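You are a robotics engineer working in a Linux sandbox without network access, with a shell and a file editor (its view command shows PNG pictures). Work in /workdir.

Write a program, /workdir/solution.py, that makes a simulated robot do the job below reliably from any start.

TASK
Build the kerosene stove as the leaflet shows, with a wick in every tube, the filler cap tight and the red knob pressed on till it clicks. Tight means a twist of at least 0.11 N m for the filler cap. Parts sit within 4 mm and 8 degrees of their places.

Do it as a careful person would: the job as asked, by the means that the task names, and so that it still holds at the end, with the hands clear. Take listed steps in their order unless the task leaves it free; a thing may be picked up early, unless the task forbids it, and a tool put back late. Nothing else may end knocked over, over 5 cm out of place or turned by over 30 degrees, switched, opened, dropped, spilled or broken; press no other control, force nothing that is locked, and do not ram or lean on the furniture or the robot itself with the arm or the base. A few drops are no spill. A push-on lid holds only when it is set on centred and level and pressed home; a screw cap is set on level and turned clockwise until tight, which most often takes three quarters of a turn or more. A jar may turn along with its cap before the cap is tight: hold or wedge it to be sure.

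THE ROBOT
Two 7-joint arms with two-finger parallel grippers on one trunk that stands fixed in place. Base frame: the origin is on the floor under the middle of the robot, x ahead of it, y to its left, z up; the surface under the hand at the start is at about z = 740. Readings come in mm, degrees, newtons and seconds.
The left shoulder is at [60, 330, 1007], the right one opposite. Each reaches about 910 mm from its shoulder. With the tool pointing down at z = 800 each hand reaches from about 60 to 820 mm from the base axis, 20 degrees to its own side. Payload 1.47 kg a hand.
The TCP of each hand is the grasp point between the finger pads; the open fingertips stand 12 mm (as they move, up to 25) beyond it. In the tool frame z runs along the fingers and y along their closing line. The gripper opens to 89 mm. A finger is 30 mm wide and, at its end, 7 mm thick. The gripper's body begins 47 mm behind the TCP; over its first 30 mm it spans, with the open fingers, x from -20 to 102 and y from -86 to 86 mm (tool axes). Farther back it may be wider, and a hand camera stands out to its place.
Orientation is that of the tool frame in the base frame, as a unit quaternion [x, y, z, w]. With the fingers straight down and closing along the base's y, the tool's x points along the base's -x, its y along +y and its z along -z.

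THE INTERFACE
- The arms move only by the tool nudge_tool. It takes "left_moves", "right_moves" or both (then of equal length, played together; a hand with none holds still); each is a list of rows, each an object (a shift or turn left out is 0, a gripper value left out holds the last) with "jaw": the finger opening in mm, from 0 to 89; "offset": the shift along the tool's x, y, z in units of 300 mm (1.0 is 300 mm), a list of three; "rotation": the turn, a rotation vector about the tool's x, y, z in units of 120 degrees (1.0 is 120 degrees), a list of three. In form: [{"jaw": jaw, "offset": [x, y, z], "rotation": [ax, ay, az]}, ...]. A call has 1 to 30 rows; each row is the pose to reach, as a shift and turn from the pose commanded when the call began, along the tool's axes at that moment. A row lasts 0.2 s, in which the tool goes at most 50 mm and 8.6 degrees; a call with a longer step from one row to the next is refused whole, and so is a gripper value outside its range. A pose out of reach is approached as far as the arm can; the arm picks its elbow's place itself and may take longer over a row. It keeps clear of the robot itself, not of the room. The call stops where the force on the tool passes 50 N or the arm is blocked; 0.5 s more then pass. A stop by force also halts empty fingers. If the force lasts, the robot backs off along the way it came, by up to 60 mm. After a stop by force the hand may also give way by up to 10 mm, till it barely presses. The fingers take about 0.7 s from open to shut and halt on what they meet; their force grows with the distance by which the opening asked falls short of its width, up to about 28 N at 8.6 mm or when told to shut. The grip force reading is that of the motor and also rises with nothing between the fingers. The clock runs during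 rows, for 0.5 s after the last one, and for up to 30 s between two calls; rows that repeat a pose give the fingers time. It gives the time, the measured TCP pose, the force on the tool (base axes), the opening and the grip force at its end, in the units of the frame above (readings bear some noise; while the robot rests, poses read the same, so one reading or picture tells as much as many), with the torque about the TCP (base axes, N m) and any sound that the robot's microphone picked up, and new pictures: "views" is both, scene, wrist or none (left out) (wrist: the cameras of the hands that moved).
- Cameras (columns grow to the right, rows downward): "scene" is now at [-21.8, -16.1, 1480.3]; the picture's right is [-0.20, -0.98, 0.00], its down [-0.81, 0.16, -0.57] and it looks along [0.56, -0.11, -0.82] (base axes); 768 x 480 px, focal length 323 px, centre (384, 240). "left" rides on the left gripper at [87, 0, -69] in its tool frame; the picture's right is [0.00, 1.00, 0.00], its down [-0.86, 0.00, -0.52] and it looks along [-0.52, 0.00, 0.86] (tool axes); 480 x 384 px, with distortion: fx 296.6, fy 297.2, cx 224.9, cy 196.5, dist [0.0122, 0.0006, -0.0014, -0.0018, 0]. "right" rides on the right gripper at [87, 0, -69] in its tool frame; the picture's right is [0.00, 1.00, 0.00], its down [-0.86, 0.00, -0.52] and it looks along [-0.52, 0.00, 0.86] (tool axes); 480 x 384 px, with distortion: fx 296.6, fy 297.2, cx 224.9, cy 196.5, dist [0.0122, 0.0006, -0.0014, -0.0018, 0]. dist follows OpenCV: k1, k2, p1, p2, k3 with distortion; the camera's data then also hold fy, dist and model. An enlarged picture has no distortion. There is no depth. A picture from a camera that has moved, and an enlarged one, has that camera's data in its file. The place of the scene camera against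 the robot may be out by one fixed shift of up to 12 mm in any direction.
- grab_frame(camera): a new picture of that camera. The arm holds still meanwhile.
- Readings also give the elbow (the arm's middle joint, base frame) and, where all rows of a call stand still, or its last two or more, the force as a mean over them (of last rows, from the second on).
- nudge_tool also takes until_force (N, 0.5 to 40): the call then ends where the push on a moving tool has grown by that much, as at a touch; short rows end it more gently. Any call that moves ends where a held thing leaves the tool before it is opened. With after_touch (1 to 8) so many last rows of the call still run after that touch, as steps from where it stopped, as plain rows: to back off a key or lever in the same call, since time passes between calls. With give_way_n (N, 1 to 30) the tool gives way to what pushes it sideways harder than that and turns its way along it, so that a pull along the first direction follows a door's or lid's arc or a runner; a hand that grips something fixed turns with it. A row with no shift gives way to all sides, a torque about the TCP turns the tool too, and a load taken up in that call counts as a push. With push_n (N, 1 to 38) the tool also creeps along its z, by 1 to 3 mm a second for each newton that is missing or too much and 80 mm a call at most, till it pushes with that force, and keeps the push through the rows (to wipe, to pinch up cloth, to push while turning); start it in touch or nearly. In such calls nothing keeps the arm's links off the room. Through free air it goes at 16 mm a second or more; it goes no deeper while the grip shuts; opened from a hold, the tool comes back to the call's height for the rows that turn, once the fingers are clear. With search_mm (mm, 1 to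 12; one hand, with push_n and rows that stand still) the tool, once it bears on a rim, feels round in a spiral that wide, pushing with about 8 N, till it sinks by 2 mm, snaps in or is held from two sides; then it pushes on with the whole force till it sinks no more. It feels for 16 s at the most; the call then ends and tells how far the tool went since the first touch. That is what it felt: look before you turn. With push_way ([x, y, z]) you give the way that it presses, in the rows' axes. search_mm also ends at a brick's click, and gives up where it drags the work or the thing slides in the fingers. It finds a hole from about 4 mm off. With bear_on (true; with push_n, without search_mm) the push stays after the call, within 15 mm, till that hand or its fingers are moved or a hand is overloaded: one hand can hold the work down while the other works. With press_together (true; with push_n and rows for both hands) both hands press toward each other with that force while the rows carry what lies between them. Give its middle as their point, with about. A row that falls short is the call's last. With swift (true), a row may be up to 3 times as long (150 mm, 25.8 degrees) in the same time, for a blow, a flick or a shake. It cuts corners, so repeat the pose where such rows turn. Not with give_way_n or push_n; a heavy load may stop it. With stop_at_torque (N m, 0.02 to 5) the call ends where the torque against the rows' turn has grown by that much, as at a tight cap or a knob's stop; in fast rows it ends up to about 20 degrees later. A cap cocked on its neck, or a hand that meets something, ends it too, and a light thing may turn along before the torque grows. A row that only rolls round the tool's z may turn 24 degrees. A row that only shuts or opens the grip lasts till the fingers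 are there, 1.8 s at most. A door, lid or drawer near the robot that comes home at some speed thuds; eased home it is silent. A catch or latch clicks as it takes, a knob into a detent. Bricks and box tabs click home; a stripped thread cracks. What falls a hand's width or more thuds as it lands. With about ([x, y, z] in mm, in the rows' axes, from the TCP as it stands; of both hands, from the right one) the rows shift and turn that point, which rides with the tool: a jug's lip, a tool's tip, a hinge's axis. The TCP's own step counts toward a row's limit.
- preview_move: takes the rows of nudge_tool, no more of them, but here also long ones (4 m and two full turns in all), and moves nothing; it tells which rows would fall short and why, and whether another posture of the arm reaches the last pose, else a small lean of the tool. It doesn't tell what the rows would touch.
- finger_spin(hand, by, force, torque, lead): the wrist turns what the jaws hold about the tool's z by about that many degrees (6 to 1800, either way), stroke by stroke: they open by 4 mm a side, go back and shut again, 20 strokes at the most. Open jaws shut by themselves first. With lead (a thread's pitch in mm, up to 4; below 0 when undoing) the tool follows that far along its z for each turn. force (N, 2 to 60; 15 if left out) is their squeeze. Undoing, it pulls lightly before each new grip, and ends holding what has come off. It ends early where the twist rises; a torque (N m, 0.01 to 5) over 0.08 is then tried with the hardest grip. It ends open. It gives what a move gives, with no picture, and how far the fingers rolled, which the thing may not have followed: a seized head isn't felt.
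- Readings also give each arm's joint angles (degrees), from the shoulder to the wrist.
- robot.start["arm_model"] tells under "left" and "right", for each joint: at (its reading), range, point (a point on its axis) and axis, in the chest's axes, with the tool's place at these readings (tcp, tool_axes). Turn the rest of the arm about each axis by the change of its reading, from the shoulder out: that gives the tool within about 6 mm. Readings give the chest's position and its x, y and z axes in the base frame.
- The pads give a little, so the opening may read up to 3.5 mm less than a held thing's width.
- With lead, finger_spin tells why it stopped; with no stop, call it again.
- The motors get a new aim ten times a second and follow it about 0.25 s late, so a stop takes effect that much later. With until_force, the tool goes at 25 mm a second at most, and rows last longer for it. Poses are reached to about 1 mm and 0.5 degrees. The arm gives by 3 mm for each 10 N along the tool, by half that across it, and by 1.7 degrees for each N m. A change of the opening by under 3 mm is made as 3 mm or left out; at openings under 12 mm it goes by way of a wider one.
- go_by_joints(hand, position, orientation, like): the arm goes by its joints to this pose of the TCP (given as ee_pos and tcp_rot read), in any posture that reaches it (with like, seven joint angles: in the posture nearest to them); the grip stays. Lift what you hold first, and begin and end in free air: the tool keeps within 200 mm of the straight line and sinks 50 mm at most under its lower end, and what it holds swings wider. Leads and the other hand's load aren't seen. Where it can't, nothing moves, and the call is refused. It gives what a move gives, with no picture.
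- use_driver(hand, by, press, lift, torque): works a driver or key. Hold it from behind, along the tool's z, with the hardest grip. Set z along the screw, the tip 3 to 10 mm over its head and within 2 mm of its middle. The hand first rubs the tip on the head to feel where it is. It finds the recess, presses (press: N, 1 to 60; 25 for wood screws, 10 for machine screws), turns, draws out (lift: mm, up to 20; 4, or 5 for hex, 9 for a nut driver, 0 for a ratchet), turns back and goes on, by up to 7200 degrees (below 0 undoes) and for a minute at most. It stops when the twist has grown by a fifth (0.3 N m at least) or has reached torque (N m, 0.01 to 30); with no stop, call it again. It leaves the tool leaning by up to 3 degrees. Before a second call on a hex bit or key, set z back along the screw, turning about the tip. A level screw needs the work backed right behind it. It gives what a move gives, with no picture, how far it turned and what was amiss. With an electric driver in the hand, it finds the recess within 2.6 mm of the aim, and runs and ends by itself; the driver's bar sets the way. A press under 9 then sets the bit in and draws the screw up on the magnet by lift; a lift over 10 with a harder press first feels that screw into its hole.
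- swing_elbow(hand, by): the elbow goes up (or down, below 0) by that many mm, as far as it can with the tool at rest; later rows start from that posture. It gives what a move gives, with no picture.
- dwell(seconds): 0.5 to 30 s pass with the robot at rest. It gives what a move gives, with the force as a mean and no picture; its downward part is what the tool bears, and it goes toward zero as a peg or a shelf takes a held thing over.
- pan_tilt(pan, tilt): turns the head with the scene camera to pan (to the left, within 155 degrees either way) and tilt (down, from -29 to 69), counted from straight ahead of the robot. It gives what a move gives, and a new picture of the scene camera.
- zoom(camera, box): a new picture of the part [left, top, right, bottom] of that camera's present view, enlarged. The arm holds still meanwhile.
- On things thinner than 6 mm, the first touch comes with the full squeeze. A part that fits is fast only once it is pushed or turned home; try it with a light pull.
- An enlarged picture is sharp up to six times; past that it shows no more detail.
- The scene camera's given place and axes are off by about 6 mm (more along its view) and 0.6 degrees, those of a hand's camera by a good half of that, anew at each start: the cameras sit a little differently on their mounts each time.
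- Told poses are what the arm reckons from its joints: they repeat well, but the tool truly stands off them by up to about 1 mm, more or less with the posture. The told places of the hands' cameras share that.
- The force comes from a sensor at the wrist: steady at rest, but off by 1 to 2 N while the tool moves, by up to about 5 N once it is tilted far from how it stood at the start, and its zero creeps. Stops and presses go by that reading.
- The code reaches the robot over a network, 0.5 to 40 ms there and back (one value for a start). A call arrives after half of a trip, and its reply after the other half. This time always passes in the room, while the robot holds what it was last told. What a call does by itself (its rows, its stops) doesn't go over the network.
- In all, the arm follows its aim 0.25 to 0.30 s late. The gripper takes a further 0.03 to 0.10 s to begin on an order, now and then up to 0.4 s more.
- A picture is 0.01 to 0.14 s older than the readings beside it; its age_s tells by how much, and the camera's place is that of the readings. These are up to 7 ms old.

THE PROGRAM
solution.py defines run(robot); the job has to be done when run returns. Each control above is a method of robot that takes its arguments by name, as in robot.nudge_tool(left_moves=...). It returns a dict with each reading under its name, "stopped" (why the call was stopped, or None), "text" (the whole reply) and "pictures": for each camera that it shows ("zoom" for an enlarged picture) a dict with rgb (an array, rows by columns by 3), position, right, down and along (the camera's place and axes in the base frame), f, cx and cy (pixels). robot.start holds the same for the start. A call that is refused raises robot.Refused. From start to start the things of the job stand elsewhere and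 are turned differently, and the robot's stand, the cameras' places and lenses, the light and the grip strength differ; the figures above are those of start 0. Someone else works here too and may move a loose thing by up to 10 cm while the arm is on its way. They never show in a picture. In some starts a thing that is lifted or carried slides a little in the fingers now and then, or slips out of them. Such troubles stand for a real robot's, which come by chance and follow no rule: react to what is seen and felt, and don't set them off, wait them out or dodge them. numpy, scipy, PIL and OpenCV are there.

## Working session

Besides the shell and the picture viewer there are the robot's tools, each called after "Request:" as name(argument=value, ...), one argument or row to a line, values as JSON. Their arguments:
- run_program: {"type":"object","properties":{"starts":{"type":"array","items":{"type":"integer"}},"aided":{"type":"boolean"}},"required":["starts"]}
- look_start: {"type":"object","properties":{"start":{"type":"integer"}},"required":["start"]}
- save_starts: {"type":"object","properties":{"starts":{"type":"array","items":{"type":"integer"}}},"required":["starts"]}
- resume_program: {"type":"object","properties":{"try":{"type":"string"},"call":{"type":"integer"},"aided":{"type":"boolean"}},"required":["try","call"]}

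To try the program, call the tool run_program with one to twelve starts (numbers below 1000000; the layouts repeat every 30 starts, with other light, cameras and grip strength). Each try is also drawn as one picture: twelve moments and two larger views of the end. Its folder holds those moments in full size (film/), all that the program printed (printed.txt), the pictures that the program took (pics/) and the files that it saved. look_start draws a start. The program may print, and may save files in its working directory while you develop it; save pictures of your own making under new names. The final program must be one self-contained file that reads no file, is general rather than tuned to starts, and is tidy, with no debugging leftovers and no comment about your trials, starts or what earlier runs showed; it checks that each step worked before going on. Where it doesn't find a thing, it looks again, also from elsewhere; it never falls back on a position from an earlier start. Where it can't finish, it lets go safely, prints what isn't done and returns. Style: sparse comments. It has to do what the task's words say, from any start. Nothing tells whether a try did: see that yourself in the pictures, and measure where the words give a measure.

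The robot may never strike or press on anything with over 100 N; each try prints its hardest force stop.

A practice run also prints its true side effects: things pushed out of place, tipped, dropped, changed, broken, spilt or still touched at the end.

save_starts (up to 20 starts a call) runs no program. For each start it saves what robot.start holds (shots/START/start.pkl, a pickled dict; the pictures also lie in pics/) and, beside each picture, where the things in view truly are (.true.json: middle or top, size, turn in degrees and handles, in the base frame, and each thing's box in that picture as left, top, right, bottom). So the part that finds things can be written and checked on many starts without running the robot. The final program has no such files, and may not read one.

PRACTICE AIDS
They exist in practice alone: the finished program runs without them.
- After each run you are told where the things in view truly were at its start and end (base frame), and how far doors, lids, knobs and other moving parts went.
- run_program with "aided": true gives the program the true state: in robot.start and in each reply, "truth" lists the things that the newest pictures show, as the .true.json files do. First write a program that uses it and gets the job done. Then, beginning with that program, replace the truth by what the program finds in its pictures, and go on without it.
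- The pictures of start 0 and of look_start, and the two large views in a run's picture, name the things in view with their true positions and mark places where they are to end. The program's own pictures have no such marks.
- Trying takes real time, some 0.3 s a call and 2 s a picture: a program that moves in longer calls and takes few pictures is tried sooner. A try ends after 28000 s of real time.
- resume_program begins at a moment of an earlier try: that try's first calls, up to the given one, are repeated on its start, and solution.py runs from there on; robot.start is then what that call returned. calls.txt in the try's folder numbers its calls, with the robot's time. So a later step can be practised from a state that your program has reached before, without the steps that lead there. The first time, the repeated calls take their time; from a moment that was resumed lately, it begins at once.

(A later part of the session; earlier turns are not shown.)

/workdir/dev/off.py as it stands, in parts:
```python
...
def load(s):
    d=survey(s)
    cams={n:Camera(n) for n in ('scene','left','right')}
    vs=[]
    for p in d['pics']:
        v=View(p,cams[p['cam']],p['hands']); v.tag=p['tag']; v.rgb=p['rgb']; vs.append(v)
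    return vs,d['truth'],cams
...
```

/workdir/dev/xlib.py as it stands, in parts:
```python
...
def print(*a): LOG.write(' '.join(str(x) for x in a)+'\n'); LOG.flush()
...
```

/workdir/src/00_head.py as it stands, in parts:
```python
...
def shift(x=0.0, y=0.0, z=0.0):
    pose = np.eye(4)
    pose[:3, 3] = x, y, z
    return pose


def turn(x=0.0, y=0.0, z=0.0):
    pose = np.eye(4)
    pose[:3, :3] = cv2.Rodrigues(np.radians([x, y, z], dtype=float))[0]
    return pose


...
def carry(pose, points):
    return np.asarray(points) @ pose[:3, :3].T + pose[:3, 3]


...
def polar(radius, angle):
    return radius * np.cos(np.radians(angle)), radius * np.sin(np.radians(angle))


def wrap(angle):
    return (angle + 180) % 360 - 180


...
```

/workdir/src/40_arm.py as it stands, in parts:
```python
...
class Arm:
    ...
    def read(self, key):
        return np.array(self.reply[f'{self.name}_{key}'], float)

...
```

```bash
cd /workdir; cat src/40_arm.py dev/collect.py dev/off.py dev/sv.py dev/t5.py dev/t6.py dev/build.py
```

```text
# ---------------------------------------------------------------- arms

class Arm:
    WRIST_BACK, WRIST_ASIDE, UPPER, FORE = 247.0, 76.0, 297.7, 351.2
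    NEAR, FAR = 160.0, 636.0

    def __init__(self, robot, name):
        self.robot, self.name = robot, name
        self.side = 1 if name == 'left' else -1
        self.shoulder = np.array([60.0, 330.0 * self.side, 1007.0])
        self.reply = robot.start
        self.aim = self.pose
        self.load = None
        self.hold = None

    def read(self, key):
        return np.array(self.reply[f'{self.name}_{key}'], float)

    @property
    def pose(self):
        pose = shift(*self.read('ee_pos'))
        pose[:3, :3] = Rotation.from_quat(self.read('tcp_rot')).as_matrix()
        return pose

    @property
    def width(self):
        return float(self.read('width'))

    def bearing(self, point):
        return np.degrees(np.arctan2(point[1] - self.shoulder[1], point[0] - self.shoulder[0]))

    def winding(self, pose):
        """Roll of the wrist, 0 to 360; the last joint's stops lie at both ends."""
        return (heading(pose) - self.bearing(pose[:3, 3])) % 360

    def wrist(self, pose):
        flange = carry(pose, [0, 0, -self.WRIST_BACK]) - self.shoulder
        aside = flange - pose[:3, 2] * (flange @ pose[:3, 2])
        return flange - self.WRIST_ASIDE * aside / norm(aside)

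    def slack(self, pose):
        """How far inside the arm's reach a pose lies."""
        span = norm(self.wrist(pose))
        return min(self.FAR - span, span - self.NEAR, 3 * (160 - abs(self.winding(pose) - 180)))

    def within_reach(self, pose):
        for _ in range(4):
            wrist = self.wrist(pose)
            excess = norm(wrist) - np.clip(norm(wrist), self.NEAR, self.FAR)
            if not excess:
                break
            pose = shift(*polar(-excess, self.bearing(pose[:3, 3]))) @ pose
        return pose

    def between(self, a, b, fractions):
        """Poses on the way from a to b that keep within reach and off the wrist's stops."""
        lean_a, lean_b = (turn(z=-heading(p)) @ shift(*-p[:3, 3]) @ p for p in (a, b))
        swing = turn_of(inverse(lean_a) @ lean_b)
        wind_a, wind_b = self.winding(a), self.winding(b)
        poses = []
        for s in fractions:
            point = a[:3, 3] + s * (b[:3, 3] - a[:3, 3])
            yaw = self.bearing(point) + wind_a + s * (wind_b - wind_a)
            pose = shift(*point) @ turn(z=yaw) @ lean_a @ turn(*s * swing)
            poses.append(self.within_reach(pose) if 0.001 < s < 0.999 else pose)
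        return poses

    def glide(self, a, b, speed=45.0, ramp=2):
        """Rows of an eased move."""
        marks = np.linspace(0, 1, 25)
        probe = self.between(a, b, marks)
        cost = np.cumsum([0] + [max(norm(q[:3, 3] - p[:3, 3]) / speed, norm(turn_of(inverse(p) @ q)) / 7.8, 1e-6)
                                for p, q in zip(probe, probe[1:])])
        count = int(np.ceil(cost[-1])) + ramp
        middle = np.arange(count) + 0.5
        steps = np.minimum(1, np.minimum(middle, count - middle) / max(ramp, 0.5))
        return self.between(a, b, np.interp(np.cumsum(steps) / steps.sum() * cost[-1], cost, marks))

    def rows(self, poses, jaw=None):
        steps = [inverse(self.aim) @ pose for pose in poses]
        grip = {} if jaw is None else {'jaw': float(jaw)}
        return [{'offset': (s[:3, 3] / 300).tolist(), 'rotation': (turn_of(s) / 120).tolist(), **grip} for s in steps]

    def play(self, poses, jaw=None, **options):
        """Runs through the poses; gives the reason for a stop, or None."""
        while poses:
            count = 1
            while count < min(30, len(poses)) and norm(turn_of(inverse(self.aim) @ poses[count])) < 170:
                count += 1
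            part, poses = poses[:count], poses[count:]
            self.reply = self.robot.nudge_tool(**{f'{self.name}_moves': self.rows(part, jaw)}, **options)
            self.aim = part[-1]
            self.say(f'play{count}')  #DEV
            stop = self.reply['stopped'] or ('out of reach' if 'out of reach' in self.reply['text'] else None)
            if stop:
                self.aim = self.pose
                return stop
        return None

    def settle(self, jaw=None):
        """Corrects the commanded pose where a stop has left it unknown."""
        goal = self.aim
        for _ in range(3):
            miss = inverse(goal) @ self.pose
            if norm(miss[:3, 3]) < 1.5 and norm(turn_of(miss)) < 0.8:
                return
            log('   settle', miss[:3, 3], turn_of(miss))  #DEV
            self.aim = self.pose
            if self.play(self.glide(self.aim, goal) + [goal], jaw):
                break
        if norm(self.pose[:3, 3] - goal[:3, 3]) > 3:
            self.aim = self.pose
            raise Trouble(f'the {self.name} hand did not reach its place')

    def move(self, *goals, jaw=None, speed=45.0, rest=2):
        poses = []
        for a, b in zip((self.aim,) + goals, goals):
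            poses += self.glide(a, b, speed)
        stop = self.play(poses + [goals[-1]] * rest, jaw)
        if stop:
            raise Trouble(stop)
        self.settle()

    def grip(self, jaw):
        self.play([self.aim] * 3, jaw)
        return self.width

    def can_follow(self, poses):
        text = self.robot.preview_move(**{f'{self.name}_moves': self.rows(poses)})['text']
        log('   preview', text[:300])  #DEV
        return 'every row is in reach' in text

    def raise_elbow(self):
        wrist = self.wrist(self.aim)
        span = norm(wrist)
        along = (span ** 2 + self.UPPER ** 2 - self.FORE ** 2) / (2 * span)
        across = np.sqrt(max(self.UPPER ** 2 - along ** 2, 0))
        top = self.shoulder[2] + (along * wrist[2] + across * norm(wrist[:2])) / span
        sag = top - self.read('elbow')[2]
        if sag > 30:
            try:
                self.reply = self.robot.swing_elbow(hand=self.name, by=float(sag))
            except self.robot.Refused:
                pass
            self.say(f'elbow {sag:.0f}')  #DEV

    def say(self, tag):  #DEV
        L, h = self.reply, self.name  #DEV
        extra = [l for l in L['text'].split('\n') if not l.startswith(('time', 'left_', 'right_', 'chest', 'head', 'left joints', 'right joints'))]  #DEV
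        log('   ', tag, 't', L['time'], h[0], L[h + '_ee_pos'], 'y%.0f l%.0f' % (heading(self.pose), 180 - lean(self.pose)), 'F', L[h + '_ft_force'], 'Tz', L[h + '_ft_torque'][2], 'w', L[h + '_width'], 'q', [int(q) for q in L[h + '_joint angles']], extra or '')  #DEV

MOUNT = shift(87, 0, -69) @ turn(y=-31.1) @ turn(z=90)
def look_pose(P, dist, yaw, tilt, off):
    R = tool_down(yaw, tilt)
    ray = (R @ turn(y=-off))[:3, 2]
    return shift(*(np.array(P) - dist * ray - carry(R, MOUNT[:3, 3]))) @ R
def run(robot):
    arms = [Arm(robot, n) for n in ('left', 'right')]
    truth = {}; pics = []
    def keep(r, tag, arm=None):
        for t in r.get('truth', []): truth[t['name'], tuple(t['centre'])] = t
        if 'zoom' in r['pictures']:
            p = dict(r['pictures']['zoom']); p['tag'] = tag; p['cam'] = arm.name if arm else 'scene'
            p['hands'] = [(a.pose, a.width) for a in arms]; pics.append(p)
    keep(robot.start, '')
    T = [np.array(k[1]) for k in truth if k[0] == 'stove tank'][0]
    for a in arms:
        a.park = shift(330, 370 * a.side, 1150) @ tool_down(-90 * a.side)
        try:
            a.reply = robot.go_by_joints(hand=a.name, position=a.park[:3, 3].tolist(), orientation=Rotation.from_matrix(a.park[:3, :3]).as_quat().tolist(), like=[-8, -30, 0, 115, 0, 95, 85])
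        except robot.Refused as e: log('refused', e)
        a.aim = a.pose; a.say('park')
    for box in ([0, 0, 768, 480], [84, 80, 384, 268], [384, 80, 684, 268], [84, 232, 384, 420], [384, 232, 684, 420]):
        keep(robot.zoom(camera='scene', box=box), 'scene')
    for a in arms:
        def shot(tag, P=None, rad=0):
            box = [0, 0, 480, 384]
            if P is not None:
                q = carry(inverse(a.pose @ MOUNT), P); u, v = 225 + 297 * q[0] / q[2], 196 + 297 * q[1] / q[2]; r = 297 * rad / q[2]
                box = [int(max(0, u - 1.25 * r)), int(max(0, v - r)), int(min(480, u + 1.25 * r)), int(min(384, v + r))]
            keep(robot.zoom(camera=a.name, box=box), tag, a)
        shot('park')
        def visit(P, dist, want, tag, zmin):
            best = []
            for w in range(25, 340, 10):
                for tilt in (-10, 0, 10, 20, 30, 40):
                    for off in (10, 18, 26, 34):
                        p = look_pose(P, dist, a.bearing(P) + w * a.side, tilt, off)
                        if a.slack(p) > 10 and p[2, 3] > zmin: best.append((abs(w - want) + abs(tilt) * .7 + abs(off - 26) * .5, w, tilt, off, p))
            if not best: log('none', tag); return
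            b = min(best, key=lambda b: b[0]); log(tag, b[:4])
            try: a.move(b[4])
            except Trouble as e: log('TROUBLE', e)
            shot(tag)
            if tag == 'tank': shot('tankz', P, 125)
        B = [T[0], T[1] + 300 * a.side, 760]
        visit(B, 450, 230, 'board', 1040)
        for w in (290, 180, 70): visit([T[0], T[1], 810], 370, w, 'tank', 1040)
        visit(B, 450, 80, 'board', 1040)
        try: a.move(a.park); a.raise_elbow()
        except Trouble as e: log('TROUBLE', e)
    for p in pics: p['rgb'] = cv2.imencode('.png', p['rgb'])[1]
    pickle.dump({'pics': pics, 'truth': list(truth.values())}, open('survey.pkl', 'wb'))
import sys,glob,time; sys.path.insert(0,'/workdir/dev')
from sv import *
OFFLINE=True
for f in sorted(glob.glob('/workdir/src/[0-9]*.py')): exec(compile(open(f).read(),f,'exec'))
def load(s):
    d=survey(s)
    cams={n:Camera(n) for n in ('scene','left','right')}
    vs=[]
    for p in d['pics']:
        v=View(p,cams[p['cam']],p['hands']); v.tag=p['tag']; v.rgb=p['rgb']; vs.append(v)
    return vs,d['truth'],cams
def draw(fit,v,z=2,pad=20,size=None):
    o=Outline(v,fit.shape,fit.pose,fit.axes,fit.others,3,fit.slips.get(v,np.zeros(2)))
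    if not o.count: return np.zeros((10,10,3),np.uint8)
    lo=np.maximum(o.pixels.min(0)-pad,0).astype(int); hi=np.minimum(o.pixels.max(0)+pad,v.size).astype(int)
    if size: z=size/max(hi-lo)
    im=cv2.resize((v.image[lo[1]:hi[1],lo[0]:hi[0]]**1.5*255).astype(np.uint8),None,fx=z,fy=z,interpolation=cv2.INTER_CUBIC)
    for q in o.pixels: cv2.circle(im,tuple(np.round((q-lo+.5)*z-.5).astype(int).tolist()),1 if z>2.5 else 0,(255,0,255),-1)
    return im

def calibrated(s):
    vs,tr,cams=load(s); t=[t for t in tr if t['name']=='stove tank'][0]
    T=shift(t['centre'][0],t['centre'][1],740)@turn(z=t['yaw']-90)
    try:
        for c,e in zip(cams.values(),pickle.load(open(f'/workdir/dev/cal{s}.pkl','rb'))): c.error=e
    except FileNotFoundError:
        f=Fit(TANK,T,T@shift(z=80),[6,6,0,0,0,1],[v for v in vs if v.tag=='tankz']).refine((8,6,4,3,2,1.5),True); T2=f.pose
        g=Fit(TANK,T2,T2@shift(z=80),[15,15,0,0,0,1],vs[1:5]).search(8)
        cams['scene'].error=inverse(vs[0].told)@T2@inverse(g.pose)@vs[0].told
        g=Fit(TANK,T2,T2@shift(z=80),[0]*6,vs[1:5]).refine((4,3,2,1.5,1.5),True); e=cams['scene'].error
        print(s,f.change[[0,1,5]],round(f.quality(),2),round(g.quality(),2),e[:3,3],turn_of(e))
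        pickle.dump([c.error for c in cams.values()],open(f'/workdir/dev/cal{s}.pkl','wb'))
    return vs,tr,cams,T
import pickle,cv2,glob,numpy as np
def survey(s):
    d=pickle.load(open(sorted(glob.glob(f'/workdir/runs/*_start{s}/survey.pkl'))[-1],'rb'))
    for p in d['pics']: p['rgb']=cv2.imdecode(p['rgb'],1)
    return d
def mont(ims,cols,out,s=1,rgb=True):
    if s!=1: ims=[cv2.resize(i,None,fx=s,fy=s,interpolation=cv2.INTER_AREA if s<1 else cv2.INTER_CUBIC) for i in ims]
    H=max(i.shape[0] for i in ims);W=max(i.shape[1] for i in ims); rows=(len(ims)+cols-1)//cols
    M=np.zeros((rows*H,cols*W,3),np.uint8)
    for k,i in enumerate(ims): M[k//cols*H:k//cols*H+i.shape[0],k%cols*W:k%cols*W+i.shape[1]]=i if i.ndim==3 else i[...,None]
    cv2.imwrite(f'/workdir/view/{out}.png',M[:,:,::-1] if rgb else M)
exec(open('/workdir/dev/off.py').read())
ims=[]
NM={'leg':'stove leg'}
for s in map(int,sys.argv[1:]):
    vs,tr,cams,T=calibrated(s)
    vs=[v for v in vs[1:] if v.tag!='tankz']
    for c in cams.values(): balance(c,vs,T[:3,3])
    area=Area((T[0,3]-300,T[1,3]-620),(T[0,3]+380,T[1,3]+620))
    things=[Thing('tank',TANK,T,KINDS['tank'])]; print('---',s); t0=time.time()
    for k in list(KINDS.values())[1:]:
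        f=detect(k,k.count,vs,area,things); things+=f
        E=[]
        for t in f:
            c=[(np.array(q['centre']),q['tilt']) for q in tr if q['name']==NM.get(k.name,k.name)]
            if c:
                c=min(c,key=lambda c:norm(c[0]-t.middle))
                if k.name!='leg' or norm(c[0]-t.middle)<30: E.append(t.middle-c[0]); tl=c[1]
            else: tl=None
            if k.count==1 or t is f[-1]:
                F=Fit(k.shape,t.pose,t.pose,[1]*6,[]); ims.append(draw(F,nearest_views(vs,t.middle,1)[0],size=200))
        if len(f)!=k.count: print('MISSING')
        elif k.count==1: print('      ',E[0] if E else f[0].pose[:3,3],'lean %.1f'%lean(f[0].pose),tl)
        else: print('      ',np.abs(E).max(0))
    print(time.time()-t0)
mont(ims,9,'a')
exec(open('/workdir/dev/off.py').read())
ims=[]
for s in range(30,42):
    vs,tr,cams=load(s); t=[t for t in tr if t['name']=='stove tank'][0]
    t0=time.time(); balance(cams['scene'],vs[:1],[520,0])
    f=detect(KINDS['tank'],1,vs[1:5],Area((250,-450),(950,450),3),[])[0]
    t1=time.time(); L=find_leaflet(vs[:5],f.pose[:3,3])
    print(s,f.pose[:3,3]-t['centre'],round(wrap(heading(f.pose)-t['yaw']+90),1),L and L.pose[:2,3]-f.pose[:2,3],round(t1-t0,1),round(time.time()-t1,1))
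    vs,tr,cams,T=calibrated(s); vs=[v for v in vs[1:] if v.tag!='tankz']
    for c in cams.values(): balance(c,vs,T[:3,3])
    area=Area((T[0,3]-300,T[1,3]-620),(T[0,3]+380,T[1,3]+620),4)
    ims.append((area.paint(vs,WOOD,BOARD)[::-1,::-1]*255).astype(np.uint8))
mont(ims,4,'a')
import sys,glob,re
# usage: build.py [final] | build.py files...
a=sys.argv[1:]
final=a[:1]==['final']
files=sorted(glob.glob('/workdir/src/[0-9]*.py')) if not a or final else a
t=''.join(open(f).read() for f in files)
if final:
    t='\n'.join(l for l in t.split('\n') if not l.rstrip().endswith('#DEV'))
    t=re.sub(r'\n{4,}','\n\n\n',t).rstrip()+'\n'
open('/workdir/solution.py','w').write(t)
compile(t,'solution.py','exec'); print(len(t.split('\n')),'lines')
```

```bash
cd /workdir; ls runs | tr '\n' ' '; cat dev/lg.sh dev/mm.py; cat dev/xlib.py | head -120; ls runs/009_start1 runs/009_start1/pics | head -80
```

```text
002_start1 004_start1 005_start1 006_start1 007_start1 008_start1 009_start1 010_start14 010_start9 011_start30 011_start31 011_start32 011_start33 011_start34 011_start35 011_start36 011_start37 011_start38 011_start39 011_start40 011_start41 #!/bin/bash
d=${1:-$(ls -d runs/* | tail -1)}; sed 's/  */ /g; s/, /,/g; s/stopped in row [0-9]* ([a-z]* hand): the force on the tool changed[^"]*/TOUCH/' $d/log.txt | cut -c1-230
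import sys,cv2,numpy as np,glob,os
# usage: mm.py out cols run names...
out,cols,run=sys.argv[1],int(sys.argv[2]),sys.argv[3]
ims=[]
for n in sys.argv[4:]:
    f=n if os.path.exists(n) else sorted(glob.glob(f'{run}/pics/{n}*.png')+glob.glob(f'{run}/{n}*.png'))[0]
    im=cv2.imread(f)
    g=float(os.environ.get('G',1)); im=(255*(im/255.)**(1/g)).astype(np.uint8)
    s=float(os.environ.get('S',1))
    if s!=1: im=cv2.resize(im,None,fx=s,fy=s,interpolation=cv2.INTER_AREA if s<1 else cv2.INTER_CUBIC)
    cv2.putText(im,os.path.basename(f)[:-4],(3,12),0,.4,(0,0,255),1); ims.append(im)
H=max(i.shape[0] for i in ims);W=max(i.shape[1] for i in ims)
rows=(len(ims)+cols-1)//cols
M=np.zeros((rows*H,cols*W,3),np.uint8)
for k,i in enumerate(ims): M[k//cols*H:k//cols*H+i.shape[0],k%cols*W:k%cols*W+i.shape[1]]=i
cv2.imwrite(f'view/{out}.png',M)
import numpy as np, time
LOG=open('log.txt','w')
def print(*a): LOG.write(' '.join(str(x) for x in a)+'\n'); LOG.flush()
from scipy.spatial.transform import Rotation as Rot
DOWN=np.diag([-1.,1.,-1.])
def rz(a): return Rot.from_euler('z',a,degrees=True).as_matrix()
def ry(a): return Rot.from_euler('y',a,degrees=True).as_matrix()
def rx(a): return Rot.from_euler('x',a,degrees=True).as_matrix()
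class X:
    def __init__(s,robot):
        s.r=robot; s.last=robot.start
    def pose(s,h):
        return np.array(s.last[h+'_ee_pos'],float), Rot.from_quat(s.last[h+'_tcp_rot']).as_matrix()
    def rows(s,h,p,R,jaw=None,v=40,w=8,hold=0):
        p0,R0=s.pose(h)
        p=p0 if p is None else np.array(p,float); R=R0 if R is None else R
        d=R0.T@(p-p0); rv=Rot.from_matrix(R0.T@R).as_rotvec(degrees=True)
        n=max(1,int(np.ceil(max(np.linalg.norm(d)/v,np.linalg.norm(rv)/w))))
        out=[]
        for i in list(range(1,n+1))+[n]*hold:
            row={'offset':list(d*i/n/300),'rotation':list(rv*i/n/120)}
            if jaw is not None: row['jaw']=jaw
            out.append(row)
        return out
    def go(s,h,p=None,R=None,jaw=None,v=40,w=8,hold=0,say=True,**k):
        while True:
            rows=s.rows(h,p,R,jaw,v,w,hold)
            t=time.time()
            s.last=s.r.nudge_tool(**{h+'_moves':rows[:30]},**k)
            if len(rows)<=30 or s.last['stopped']: break
        if say: s.say(h,'go')
        return s.last
    def say(s,h,tag=''):
        L=s.last
        extra=[l for l in L['text'].split('\n') if not l.startswith(('time','left_','right_','chest','head','left joints','right joints'))]
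        print(tag,'t',L['time'],h[0],L[h+'_ee_pos'],'F',L[h+'_ft_force'],'T',L[h+'_ft_torque'],'w',L[h+'_width'],L[h+'_gripper_force'],extra or '')
    def cam(s,h):
        p,R=s.pose(h)
        return p+R@np.array([87,0,-69.]), R@np.array([[0,1,0],[-.8563,0,-.5166],[-.5166,0,.8563]]).T
    def zoom_at(s,h,P,rad):
        c,C=s.cam(h); q=C.T@(np.array(P,float)-c)
        u,v=225+297*q[0]/q[2],196+297*q[1]/q[2]; r=297*rad/q[2]
        box=[max(0,u-r*1.25),max(0,v-r),min(480,u+r*1.25),min(384,v+r)]
        t=time.time()
        z=s.r.zoom(camera=h,box=[int(b) for b in box])
        return z
    def aim(s,h,P,dist,yaw,tilt=0,up=0,**k):
        R=rz(yaw)@DOWN@ry(tilt)
        al=R@ry(up)@np.array([-.5166,0,.8563])
        return s.go(h,np.array(P,float)-al*dist-R@np.array([87,0,-69.]),R,**k)

    def zs(s,P,rad):
        p=s.scene=getattr(s,'scene',None) or s.r.grab_frame(camera='scene')['pictures']['scene']; q=np.array([p['right'],p['down'],p['along']])@(np.array(P,float)-p['position'])
        u,v=384+p['f']*q[0]/q[2],240+p['f']*q[1]/q[2]; r=p['f']*rad/q[2]
        return s.r.zoom(camera='scene',box=[int(u-1.6*r),int(v-r),int(u+1.6*r),int(v+r)])
    def at(s,h,p,R=None,**k):
        s.go(h,p,R,say=False,hold=1,**k); return s.go(h,p,R,hold=1)

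    def sm(s,h,p,R=None,jaw=None,v=40,w=8,hold=2,**k):
        p0,R0=s.pose(h); p=p0 if p is None else np.array(p,float); R=R0 if R is None else R
        d=R0.T@(p-p0); rv=Rot.from_matrix(R0.T@R).as_rotvec(degrees=True)
        n=min(28,int(np.ceil(1.58*max(np.linalg.norm(d)/v,np.linalg.norm(rv)/w)))+1)
        f=list((1-np.cos(np.pi*np.arange(1,n+1)/n))/2)+[1]*hold
        rows=[dict(offset=list(d*t/300),rotation=list(rv*t/120),**({} if jaw is None else {'jaw':jaw})) for t in f]
        s.last=s.r.nudge_tool(**{h+'_moves':rows},**k)
        p1,R1=s.pose(h); s.say(h,'sm err %s %s'%((p1-p).round(1),Rot.from_matrix(R1@R.T).as_rotvec(degrees=True).round(1)))
    def fine(s,h,p,R=None,**k):
        s.sm(h,p,R,**k); s.sm(h,p,R)
    def dw(s,h): s.last=s.r.dwell(seconds=.5); s.say(h,'dwell')
runs/009_start1:
calls.txt
film
film.png
log.txt
pics
printed.txt
solution.py

runs/009_start1/pics:
137_zoom.json
137_zoom.png
189_zoom.json
189_zoom.png
190_scene.json
190_scene.png
191_zoom.json
191_zoom.png
202_right.json
202_right.png
207_right.json
207_right.png
208_zoom.json
208_zoom.png
212_zoom.json
212_zoom.png
220_right.json
220_right.png
222_zoom.json
222_zoom.png
226_right.json
226_right.png
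230_zoom.json
230_zoom.png
238_right.json
238_right.png
239_zoom.json
239_zoom.png
241_right.json
241_right.png
245_right.json
245_right.png
249_right.json
249_right.png
257_right.json
257_right.png
261_right.json
261_right.png
272_right.json
272_right.png
277_right.json
277_right.png
288_right.json
288_right.png
292_right.json
292_right.png
298_zoom.json
298_zoom.png
305_left.json
305_left.png
306_zoom.json
306_zoom.png
309_left.json
309_left.png
310_zoom.json
310_zoom.png
```

View /workdir/start0/pics/000_scene.png

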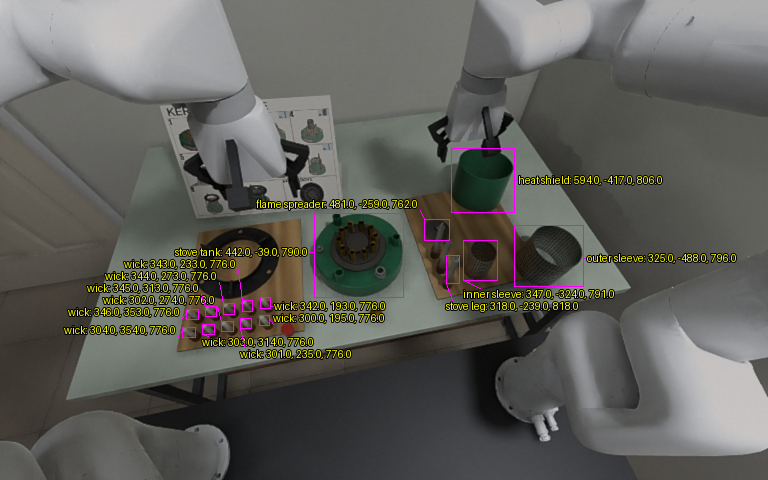

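```bash
cd /workdir; for r in 005 006 007; do echo == $r; sed -n '/^def run/,$p' runs/${r}_start1/solution.py | cut -c1-220; done; grep -il click runs/*/log.txt runs/*/printed.txt runs/*/calls.txt
```

```text
== 005
def run(robot):
    x=X(robot); T=[476,62,835]
    x.go('right',[400,-400,1050])
    r=x.aim('left',T,260,0,up=10,views='wrist'); print(r['text']); print([k for k in r])
    x.zoom_at('left',T,120); x.zoom_at('left',T,60)
    for yaw in (-30,30,60,90,130,170):
        R=rz(yaw)@DOWN
        print(robot.preview_move(left_moves=x.rows('left',None,R,w=20))['text'])
    for yaw in (-45,-90,-135,-180):
        x.aim('left',T,260,yaw,up=10,views='wrist'); x.zoom_at('left',T,120); x.zoom_at('left',T,60)
    x.aim('left',T,260,-180,tilt=-20,up=10,views='both'); x.zoom_at('left',T,120); x.zoom_at('left',T,60)
    x.go('left',jaw=10,hold=3,views='both')
    x.go('left',jaw=0,hold=3,views='both')
== 006
def run(robot):
    x=X(robot); T=[476,62,825]
    def shot(h,P,d,yaw,tilt,rads,up=10):
        R=rz(yaw)@DOWN@ry(tilt)
        x.aim(h,P,d,yaw,tilt,up=up,hold=3)
        for r in rads:
            if isinstance(r,tuple): x.zoom_at(h,r[0],r[1])
            else: x.zoom_at(h,P,r)
    x.go('right',[400,-330,1050],rz(30)@DOWN)
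    for yaw,tilt,d in ((0,0,260),(0,15,260),(60,0,260),(120,0,280),(180,0,280),(240,0,280),(240,20,300),(120,20,300),(0,-20,260),(0,0,190)):
        shot('left',T,d,yaw,tilt,[125,60])
    x.go('left',[350,300,1000])
    W=[316,375,780]
    for yaw,tilt in ((0,0),(90,0),(180,0),(90,20)):
        shot('left',W,230,yaw,tilt,[100,([316,315,780],45)])
    x.go('left',[350,300,1050])
    for yaw,tilt in ((0,0),(90,0),(180,0),(90,20)):
        shot('left',[500,410,760],330,yaw,tilt,[130])
    x.go('left',[350,300,1000])
    for yaw,tilt in ((0,0),(90,0),(180,0)):
        shot('left',[290,110,750],270,yaw,tilt,[90,([292,162,750],28),([288,62,750],28)])
    x.go('left',[350,350,1050])
    for P,d,r in (([345,-130,830],300,90),([463,-140,760],330,50),([298,-350,810],300,90),([493,-308,820],330,110)):
        for yaw in (30,120,210):
            shot('right',P,d,yaw,0,[r])
    for yaw in (10,70):
        x.go('right',[500,-200,1050])
        shot('right',[754,-74,790],280,yaw,0,[70],up=0)
== 007
def run(robot):
    x=X(robot); T=np.array([476,61.5,740])
    def tp(r,a,z): return T+[r*np.cos(np.radians(a-171)),r*np.sin(np.radians(a-171)),z]
    def shot(h,P,d,yaw,tilt,rads,up=10):
        x.aim(h,P,d,yaw,tilt,up=up,hold=3,say=False)
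        for r in rads:
            if isinstance(r,tuple): x.zoom_at(h,r[0],r[1])
            else: x.zoom_at(h,P,r)
    x.go('left',[350,400,1100],rz(30)@DOWN)
    F=[(tp(0,0,85),60),(tp(92,0,66),25),(tp(92,60,75),28),(tp(92,120,66),25),(tp(44,0,90),25)]
    shot('right',tp(0,0,80),250,0,0,F)
    shot('right',tp(0,0,80),250,0,-15,F)
    shot('right',tp(0,0,80),290,-60,-20,F)
    shot('right',tp(0,0,80),270,-120,0,F)
    shot('right',tp(0,0,80),270,-180,20,F)
    x.say('right'); print(x.last['right_elbow'])
    x.last=robot.swing_elbow(hand='right',by=300); x.say('right'); print(x.last['text'])
    shot('right',tp(0,0,80),270,-90,0,[])
    shot('right',tp(0,0,80),270,-20,0,[])
    x.go('right',[400,-100,1100],rz(0)@DOWN)
    # finger geometry: right hand at rest in the air, seen by the left camera from two sides
    x.go('right',[430,0,1000],rz(0)@DOWN,hold=2)
    G=np.array([430,0,1010])
    for yaw in (-45,):
        pass
    x.go('left',[430,330,1100],rz(150)@DOWN)
    x.go('left',[430,330,1100],rz(270)@DOWN)
    x.go("left",[430,210,1040],rz(270)@DOWN@ry(-50),hold=3)
    x.say('left'); print(x.cam('left'))
    for yaw in (0,-90):
        x.go('right',None,rz(yaw)@DOWN)
        for j in (89,60,30,12,0):
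            x.go('right',jaw=j,hold=4)
            robot.grab_frame(camera='right')
            x.zoom_at('left',G+[0,0,40],130)
            x.zoom_at('left',G,45)
```

```bash
cd /workdir; dev/lg.sh runs/006_start1 | cut -c1-260 | head -70; python3 dev/mm.py a 2 runs/009_start1 298 306 305 310
```

```text
sed: can't read runs/006_start1/log.txt: No such file or directory
```

```bash
cd /workdir; sed -n '/^def run/,$p' runs/008_start1/solution.py | cut -c1-200; dev/lg.sh runs/008_start1 | cut -c1-250 | head -60
```

```text
def run(robot):
    x=X(robot); T=np.array([476,61.7,740]); h='left'
    def tp(r,a,z): return T+[r*np.cos(np.radians(a-171)),r*np.sin(np.radians(a-171)),z]
    x.go('right',[400,-330,1050],rz(-30)@DOWN)
    R=rz(0)@DOWN
    print('KNOB')
    x.go(h,[263,163,900],R,jaw=45); x.at(h,[263,163,770],R); x.go(h,jaw=0,hold=3); x.go(h,[263,163,900]); x.zoom_at(h,[263,163,885],35)
    x.at(h,tp(94,0,78+30+5),R); x.zoom_at(h,tp(94,0,80),35); x.zs(tp(94,0,80),50)
    p=x.pose(h)[0]
    for k in range(1,13):
        x.r.nudge_tool(left_moves=[{'offset':[0,0,2/300]}]*2); x.last=x.r.dwell(seconds=0.5); x.say(h,'step')
        if abs(x.last['left_ft_force'][2])>30: break
    x.zoom_at(h,tp(94,0,80),35); x.zs(tp(94,0,80),50)
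    x.go(h,jaw=40,hold=2); x.go(h,tp(94,0,200)); x.zoom_at(h,tp(94,0,80),35); x.zs(tp(94,0,80),50)
    print('CAP')
    x.go(h,[264.5,52,900],R,jaw=48); x.at(h,[264.5,52,768],R); x.go(h,jaw=0,hold=3); x.go(h,[264.5,52,920]); x.zoom_at(h,[264.5,52,900],35)
    x.go(h,tp(94,120,180),rz(150)@DOWN)
    x.at(h,tp(94,120,71+28+5)); x.zoom_at(h,tp(94,120,75),35)
    x.go(h,x.pose(h)[0]-[0,0,20],v=1,until_force=4)
    x.last=x.r.dwell(seconds=0.5); x.say(h,'dwell')
    x.zoom_at(h,tp(94,120,75),35)
    for k in range(3):
        for j in range(5):
            x.last=robot.nudge_tool(left_moves=[{'rotation':[0,0,8*i/120]} for i in (1,2,3,4,4)],push_n=5,stop_at_torque=0.2); x.say(h,'turn')
            if x.last['stopped']: break
        if x.last['stopped']: break
        x.go(h,jaw=42,hold=2); x.go(h,None,rz(150)@DOWN); x.go(h,jaw=0,hold=3)
    x.last=x.r.dwell(seconds=0.5); x.say(h,'dwell')
    x.go(h,jaw=42,hold=2); x.go(h,tp(94,120,200)); x.zoom_at(h,tp(94,120,75),35); x.zs(tp(0,0,80),130)
    print('WICK')
    for k,(wx,wy) in enumerate(((337,295),(295,295))):
        R=rz(99+36*k)@DOWN
        x.go(h,[wx,wy,930],rz(90)@DOWN,jaw=22); x.at(h,[wx,wy,803-14+24.3]); x.go(h,jaw=0,hold=3); x.go(h,[wx,wy,930]); x.zoom_at(h,[wx,wy,890],35)
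        x.go(h,tp(44,36*k,190),R); x.at(h,tp(44,36*k,101+64.3+4),R); x.zoom_at(h,tp(44,36*k,105),35)
        x.go(h,x.pose(h)[0]-[0,0,12],v=1,until_force=4)
        if k==0: x.go(h,x.pose(h)[0]-[0,0,28],v=1,until_force=4); x.zoom_at(h,tp(44,36*k,105),35)
        x.go(h,jaw=17,hold=2); x.go(h,tp(44,36*k,200)); x.zoom_at(h,tp(44,36*k,105),45); x.zs(tp(0,0,100),70)
go t 2.0 r [400.3,-330.2,1050.1] F [0.0,-0.3,0.3] T [0.04,0.0,0.0] w 88.7 0.1 
KNOB
go t 4.1 l [262.1,163.2,900.1] F [0.1,0.1,0.4] T [-0.01,0.01,-0.01] w 45.2 0.0 
go t 6.7 l [263.2,163.1,769.9] F [0.2,0.0,0.3] T [0.0,0.04,-0.01] w 45.2 0.0 
go t 8.2 l [263.0,163.0,769.9] F [0.2,0.4,0.4] T [-0.07,0.04,0.0] w 27.5 27.6 ['left_mean force','right_mean force']
go t 9.6 l [262.2,164.5,899.7] F [-0.2,-0.4,-0.4] T [0.04,0.0,0.0] w 27.5 28.2 
go t 12.5 l [383.4,46.5,853.2] F [-0.2,0.3,-0.2] T [-0.05,-0.02,0.0] w 27.5 28.1 
step t 14.5 l [383.3,46.5,851.0] F [0.1,0.1,0.1] T [-0.02,0.03,0.0] w 27.5 28.0 ['left_mean force','right_mean force']
step t 16.5 l [383.6,46.6,849.1] F [0.1,0.3,0.1] T [-0.04,0.01,-0.01] w 27.5 28.3 ['left_mean force','right_mean force']
step t 18.4 l [383.5,46.4,846.9] F [0.0,0.1,0.1] T [-0.03,0.01,-0.01] w 27.5 28.0 ['left_mean force','right_mean force']
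step t 20.4 l [383.3,46.5,845.1] F [0.1,0.1,0.2] T [-0.02,0.01,0.0] w 27.5 27.7 ['left_mean force','right_mean force']
step t 22.4 l [383.6,46.7,842.9] F [0.8,0.5,-0.2] T [0.0,-0.01,0.0] w 27.5 27.8 ['left_mean force','right_mean force']
step t 24.4 l [383.4,46.6,840.8] F [-0.2,0.5,0.0] T [-0.05,-0.05,0.0] w 27.5 28.1 ['left_mean force','right_mean force']
step t 26.4 l [383.4,46.6,838.8] F [0.5,0.2,-0.1] T [-0.02,0.04,-0.01] w 27.5 27.8 ['left_mean force','right_mean force']
step t 28.3 l [383.7,47.0,836.7] F [0.5,0.9,0.0] T [-0.04,0.0,0.0] w 27.5 27.8 ['left_mean force','right_mean force']
step t 30.3 l [383.5,47.0,836.4] F [1.5,1.1,3.1] T [0.0,-0.04,-0.01] w 27.5 28.3 ['left_mean force','right_mean force']
step t 32.3 l [384.0,46.7,836.2] F [-1.0,2.9,9.1] T [0.02,0.02,-0.01] w 27.5 27.5 ['left_mean force','right_mean force']
step t 34.3 l [384.2,46.5,836.0] F [-1.5,5.2,14.1] T [0.05,0.08,-0.01] w 27.5 28.0 ['left_mean force','right_mean force']
step t 36.3 l [383.7,47.0,835.2] F [-3.6,8.2,18.4] T [0.1,0.09,0.01] w 27.5 28.2 ['left_mean force','right_mean force']
go t 38.5 l [383.7,47.1,835.3] F [0.2,0.1,0.4] T [-0.02,0.02,0.0] w 40.5 0.0 ['left_mean force','right_mean force']
go t 39.7 l [382.6,46.7,934.1] F [-0.1,0.2,0.0] T [-0.03,-0.02,-0.01] w 40.5 0.0 
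CAP
go t 41.1 l [264.4,52.6,900.2] F [0.1,0.5,0.3] T [-0.06,0.02,0.0] w 48.3 0.1 
go t 43.8 l [264.0,51.3,767.9] F [0.2,0.2,0.1] T [-0.02,0.04,0.0] w 48.3 0.0 
go t 45.5 l [265.1,51.5,768.1] F [-0.2,0.4,0.6] T [-0.04,-0.02,-0.01] w 29.9 27.9 ['left_mean force','right_mean force']
go t 47.1 l [263.8,52.4,919.7] F [0.1,0.0,-0.2] T [-0.01,0.02,-0.01] w 29.9 27.9 
go t 51.5 l [534.5,-13.8,920.4] F [0.2,0.2,0.0] T [-0.04,0.03,0.0] w 29.9 27.8 
go t 53.6 l [534.6,-11.7,844.7] F [0.2,0.1,0.1] T [-0.03,0.03,-0.01] w 29.9 27.8 
go t 56.0 l [535.0,-11.7,839.1] F [0.3,0.2,0.6] T [-0.06,0.02,-0.01] w 29.9 27.9 TOUCH"stopped in row 9 (left hand): the force on the tool changed by as much as was asked; the commanded pose now lies on the row's line,as far along
dwell t 57.0 l [535.0,-11.7,839.1] F [0.1,0.3,0.3] T [-0.05,0.0,-0.01] w 29.9 27.6 ['left_mean force','right_mean force']
turn t 58.6 l [535.1,-11.8,838.1] F [1.0,-0.7,3.1] T [-0.02,-0.01,0.0] w 29.9 28.1 
turn t 60.2 l [535.0,-12.9,838.4] F [-0.3,-1.6,4.9] T [-0.02,0.08,0.01] w 29.9 28.1 
turn t 61.8 l [534.0,-13.6,838.2] F [-2.1,-1.3,5.4] T [0.02,0.14,0.02] w 29.9 27.8 
turn t 63.3 l [534.4,-12.5,838.5] F [-3.6,1.4,6.1] T [0.03,0.13,0.04] w 29.9 28.4 
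turn t 64.9 l [534.9,-12.5,838.9] F [-2.2,0.2,5.0] T [0.03,0.09,0.02] w 29.9 27.8 
go t 66.7 l [535.1,-12.4,838.8] F [0.1,0.1,0.0] T [-0.03,0.01,-0.01] w 42.2 0.1 ['left_mean force','right_mean force']
go t 71.4 l [534.2,-12.0,835.5] F [0.0,0.0,0.5] T [-0.01,0.0,-0.01] w 42.2 0.0 
go t 73.0 l [535.2,-11.2,835.7] F [-1.0,2.6,1.4] T [0.0,0.01,-0.01] w 30.9 27.7 ['left_mean force','right_mean force']
turn t 74.6 l [535.1,-11.2,835.4] F [-1.9,2.3,3.7] T [0.04,0.04,0.01] w 30.9 27.9 
turn t 76.2 l [535.0,-11.2,835.0] F [-2.8,3.5,5.2] T [0.0,0.05,0.01] w 30.3 28.3 
turn t 77.7 l [534.9,-11.2,834.7] F [-3.3,3.6,5.7] T [-0.01,0.03,-0.01] w 30.3 27.9 
turn t 79.3 l [535.0,-11.1,834.3] F [-2.8,2.9,5.1] T [0.06,0.09,0.0] w 30.3 28.0 
turn t 80.9 l [535.0,-11.0,834.0] F [-1.8,2.7,3.5] T [-0.02,0.04,0.01] w 30.3 27.7 
go t 82.7 l [535.0,-11.0,834.0] F [0.1,0.1,-0.1] T [-0.02,0.01,-0.01] w 41.5 0.1 ['left_mean force','right_mean force']
go t 87.2 l [535.0,-11.6,832.3] F [0.2,0.5,0.5] T [-0.08,0.02,-0.01] w 41.5 0.0 
go t 89.0 l [535.3,-11.2,832.4] F [0.9,1.3,0.4] T [-0.03,-0.03,0.01] w 30.9 28.1 ['left_mean force','right_mean force']
turn t 90.6 l [535.2,-11.4,832.1] F [-0.8,2.2,3.3] T [-0.07,0.08,0.01] w 30.3 28.3 
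turn t 92.1 l [535.0,-11.5,831.8] F [-1.3,2.3,5.4] T [0.0,0.11,0.02] w 30.3 27.9 
turn t 93.7 l [534.7,-12.0,831.4] F [-1.2,1.9,3.5] T [-0.03,0.07,0.01] w 30.3 28.2 
turn t 95.3 l [534.6,-11.9,831.1] F [-1.3,1.8,5.3] T [0.03,0.1,0.03] w 30.3 28.1 
turn t 96.8 l [534.6,-11.5,830.6] F [-1.2,2.2,5.3] T [-0.01,0.06,0.03] w 30.3 27.6 
go t 98.6 l [534.6,-11.5,830.7] F [0.0,0.2,0.3] T [-0.04,0.0,0.0] w 41.5 0.0 ['left_mean force','right_mean force']
go t 103.3 l [535.0,-11.4,828.3] F [0.0,0.4,0.0] T [-0.07,0.01,0.01] w 41.5 0.0 
go t 104.9 l [535.1,-11.2,828.2] F [0.1,0.0,0.3] T [-0.02,0.0,0.0] w 30.3 28.0 ['left_mean force','right_mean force']
dwell t 105.9 l [535.1,-11.2,828.2] F [0.3,0.0,0.3] T [-0.03,0.04,-0.02] w 30.3 27.4 ['left_mean force','right_mean force']
go t 107.3 l [535.1,-11.2,828.2] F [0.0,0.2,0.3] T [-0.05,0.01,0.01] w 42.5 0.1 ['left_mean force','right_mean force']
go t 108.5 l [534.7,-10.6,939.2] F [0.0,0.5,-0.2] T [-0.1,0.01,-0.01] w 42.5 0.0 
WICK
go t 111.2 l [336.8,294.0,930.2] F [-0.1,-0.3,0.2] T [0.01,-0.03,0.0] w 22.4 0.0 
go t 113.5 l [337.0,295.5,812.8] F [0.1,0.4,0.5] T [-0.07,0.03,0.0] w 22.4 0.0 
```

View /workdir/view/a.png

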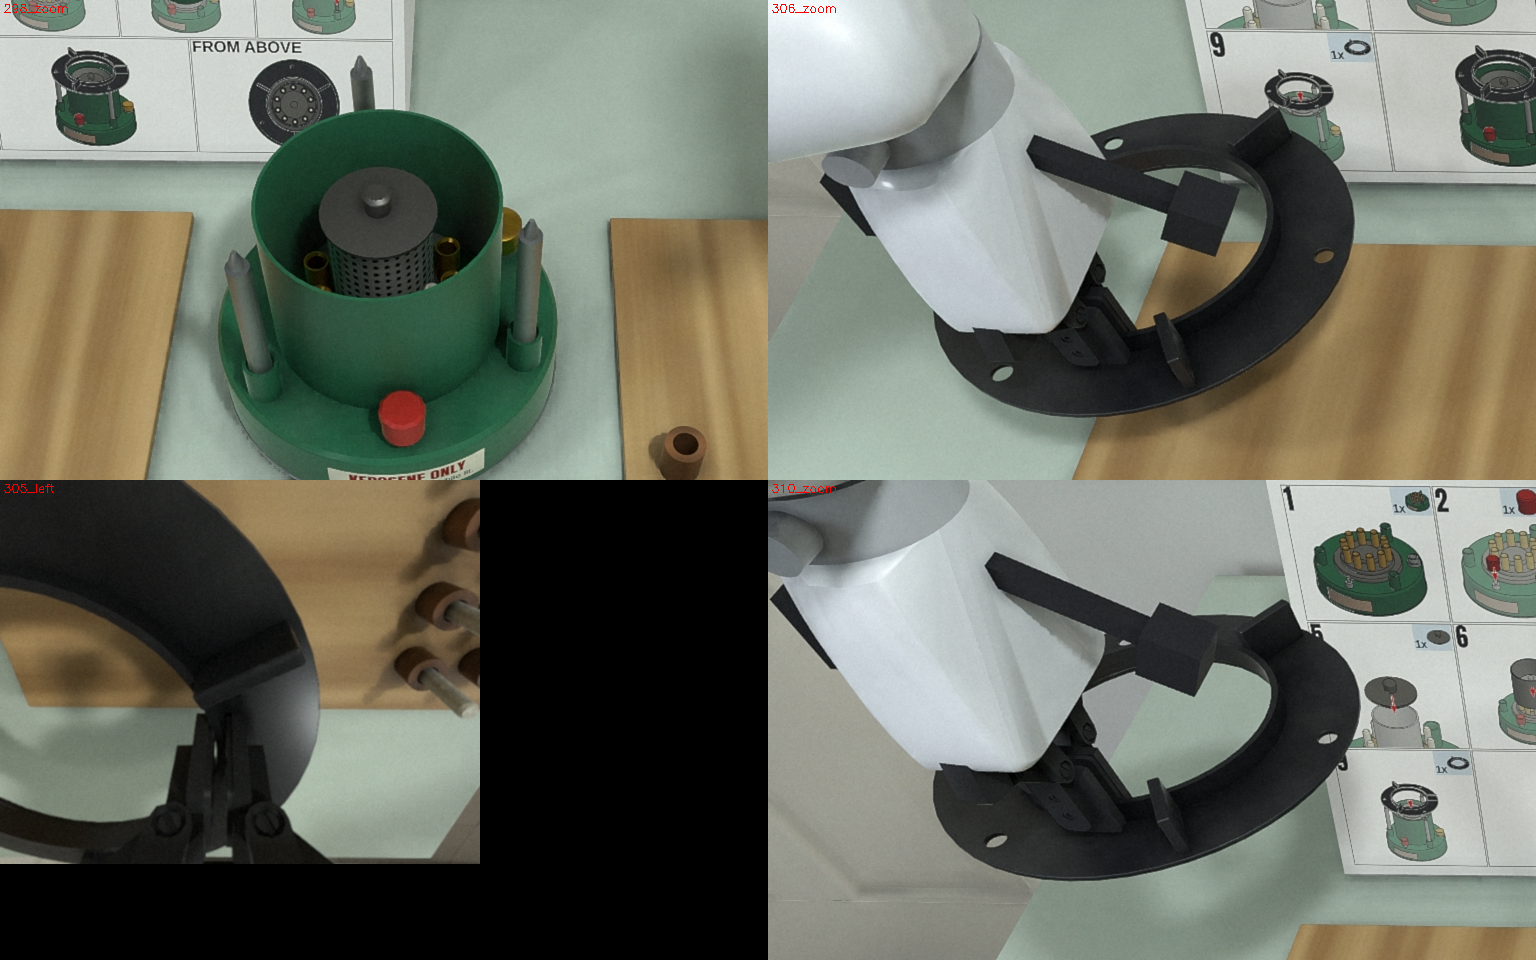

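```bash
cd /workdir; ls shots | tr '\n' ' '; ls shots/3 shots/3/pics; cat > dev/t7.py <<'EOF'
exec(open('/workdir/dev/off.py').read())
import json
for s in range(30):
    d=pickle.load(open(f'/workdir/shots/{s}/start.pkl','rb'))
    tr=json.load(open(glob.glob(f'/workdir/shots/{s}/pics/*scene.true.json')[0]))
    tr=tr if isinstance(tr,list) else list(tr.values())[0]
    t=[t for t in tr if t['name']=='stove tank'][0]
    T=shift(t['centre'][0],t['centre'][1],740)@turn(z=t['yaw']-90)
    def D(r,a):
        p=carry(T,[*polar(r,a),0]); return '%d/%d'%(np.hypot(p[0]-60,p[1]-330),np.hypot(p[0]-60,p[1]+330))
    print(s,T[:2,3].round(),round(wrap(t['yaw']-90)),'knob',D(94,0),'cap',D(94,120),'legs',D(94,60),D(94,180),D(94,300),'L',np.round(d['left_ee_pos']),'R',np.round(d['right_ee_pos']),d['head pan, tilt'])
EOF
python3 dev/t7.py
```

```text
0 1 10 11 12 13 14 15 16 17 18 19 2 20 21 22 23 24 25 26 27 28 29 3 4 5 6 7 8 9 shots/3:
pics
start.pkl

shots/3/pics:
000_left.json
000_left.png
000_left.true.json
000_right.json
000_right.png
000_right.true.json
000_scene.json
000_scene.png
000_scene.true.jsonTraceback (most recent call last):
  File "/workdir/dev/t7.py", line 7, in <module>
    t=[t for t in tr if t['name']=='stove tank'][0]
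                  ^^
TypeError: 'float' object is not iterable
```

```bash
cd /workdir; head -c 900 shots/3/pics/000_scene.true.json; python3 -c "
import pickle;d=pickle.load(open('shots/3/start.pkl','rb'));print(list(d))"
```

```text
{"time_s": 0.0, "things": [{"name": "stove tank", "centre": [485.0, 11.0, 790.0], "size": [224.0, 224.0, 101.0], "yaw": -91.0, "tilt": 0, "foot_top_z": [740.0, 841.0], "box": [307, 186, 400, 278]}, {"name": "wick", "centre": [302.0, 401.0, 776.0], "size": [10.0, 10.0, 54.0], "yaw": -91.0, "tilt": 0, "foot_top_z": [749.0, 803.0], "box": [163, 307, 177, 319]}, {"name": "wick", "centre": [301.0, 361.0, 776.0], "size": [10.0, 10.0, 54.0], "yaw": -91.0, "tilt": 0, "foot_top_z": [749.0, 803.0], "box": [183, 306, 196, 318]}, {"name": "wick", "centre": [300.0, 321.0, 776.0], "size": [10.0, 10.0, 54.0], "yaw": -91.0, "tilt": 0, "foot_top_z": [749.0, 803.0], "box": [203, 305, 215, 317]}, {"name": "wick", "centre": [299.0, 281.0, 776.0], "size": [10.0, 10.0, 54.0], "yaw": -91.0, "tilt": 0, "foot_top_z": [749.0, 803.0], "box": [223, 304, 234, 315]}, {"name": "wick", "centre": [298.0, 241.0, 776.0], ['stopped', 'text', 'time', 'left_ee_pos', 'left_tcp_rot', 'left_ft_force', 'left_ft_torque', 'left_width', 'left_gripper_force', 'left_joint angles', 'left_elbow', 'right_ee_pos', 'right_tcp_rot', 'right_ft_force', 'right_ft_torque', 'right_width', 'right_gripper_force', 'right_joint angles', 'right_elbow', 'chest position', 'chest axes', 'head pan, tilt', 'pictures', 'arm_model']
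```

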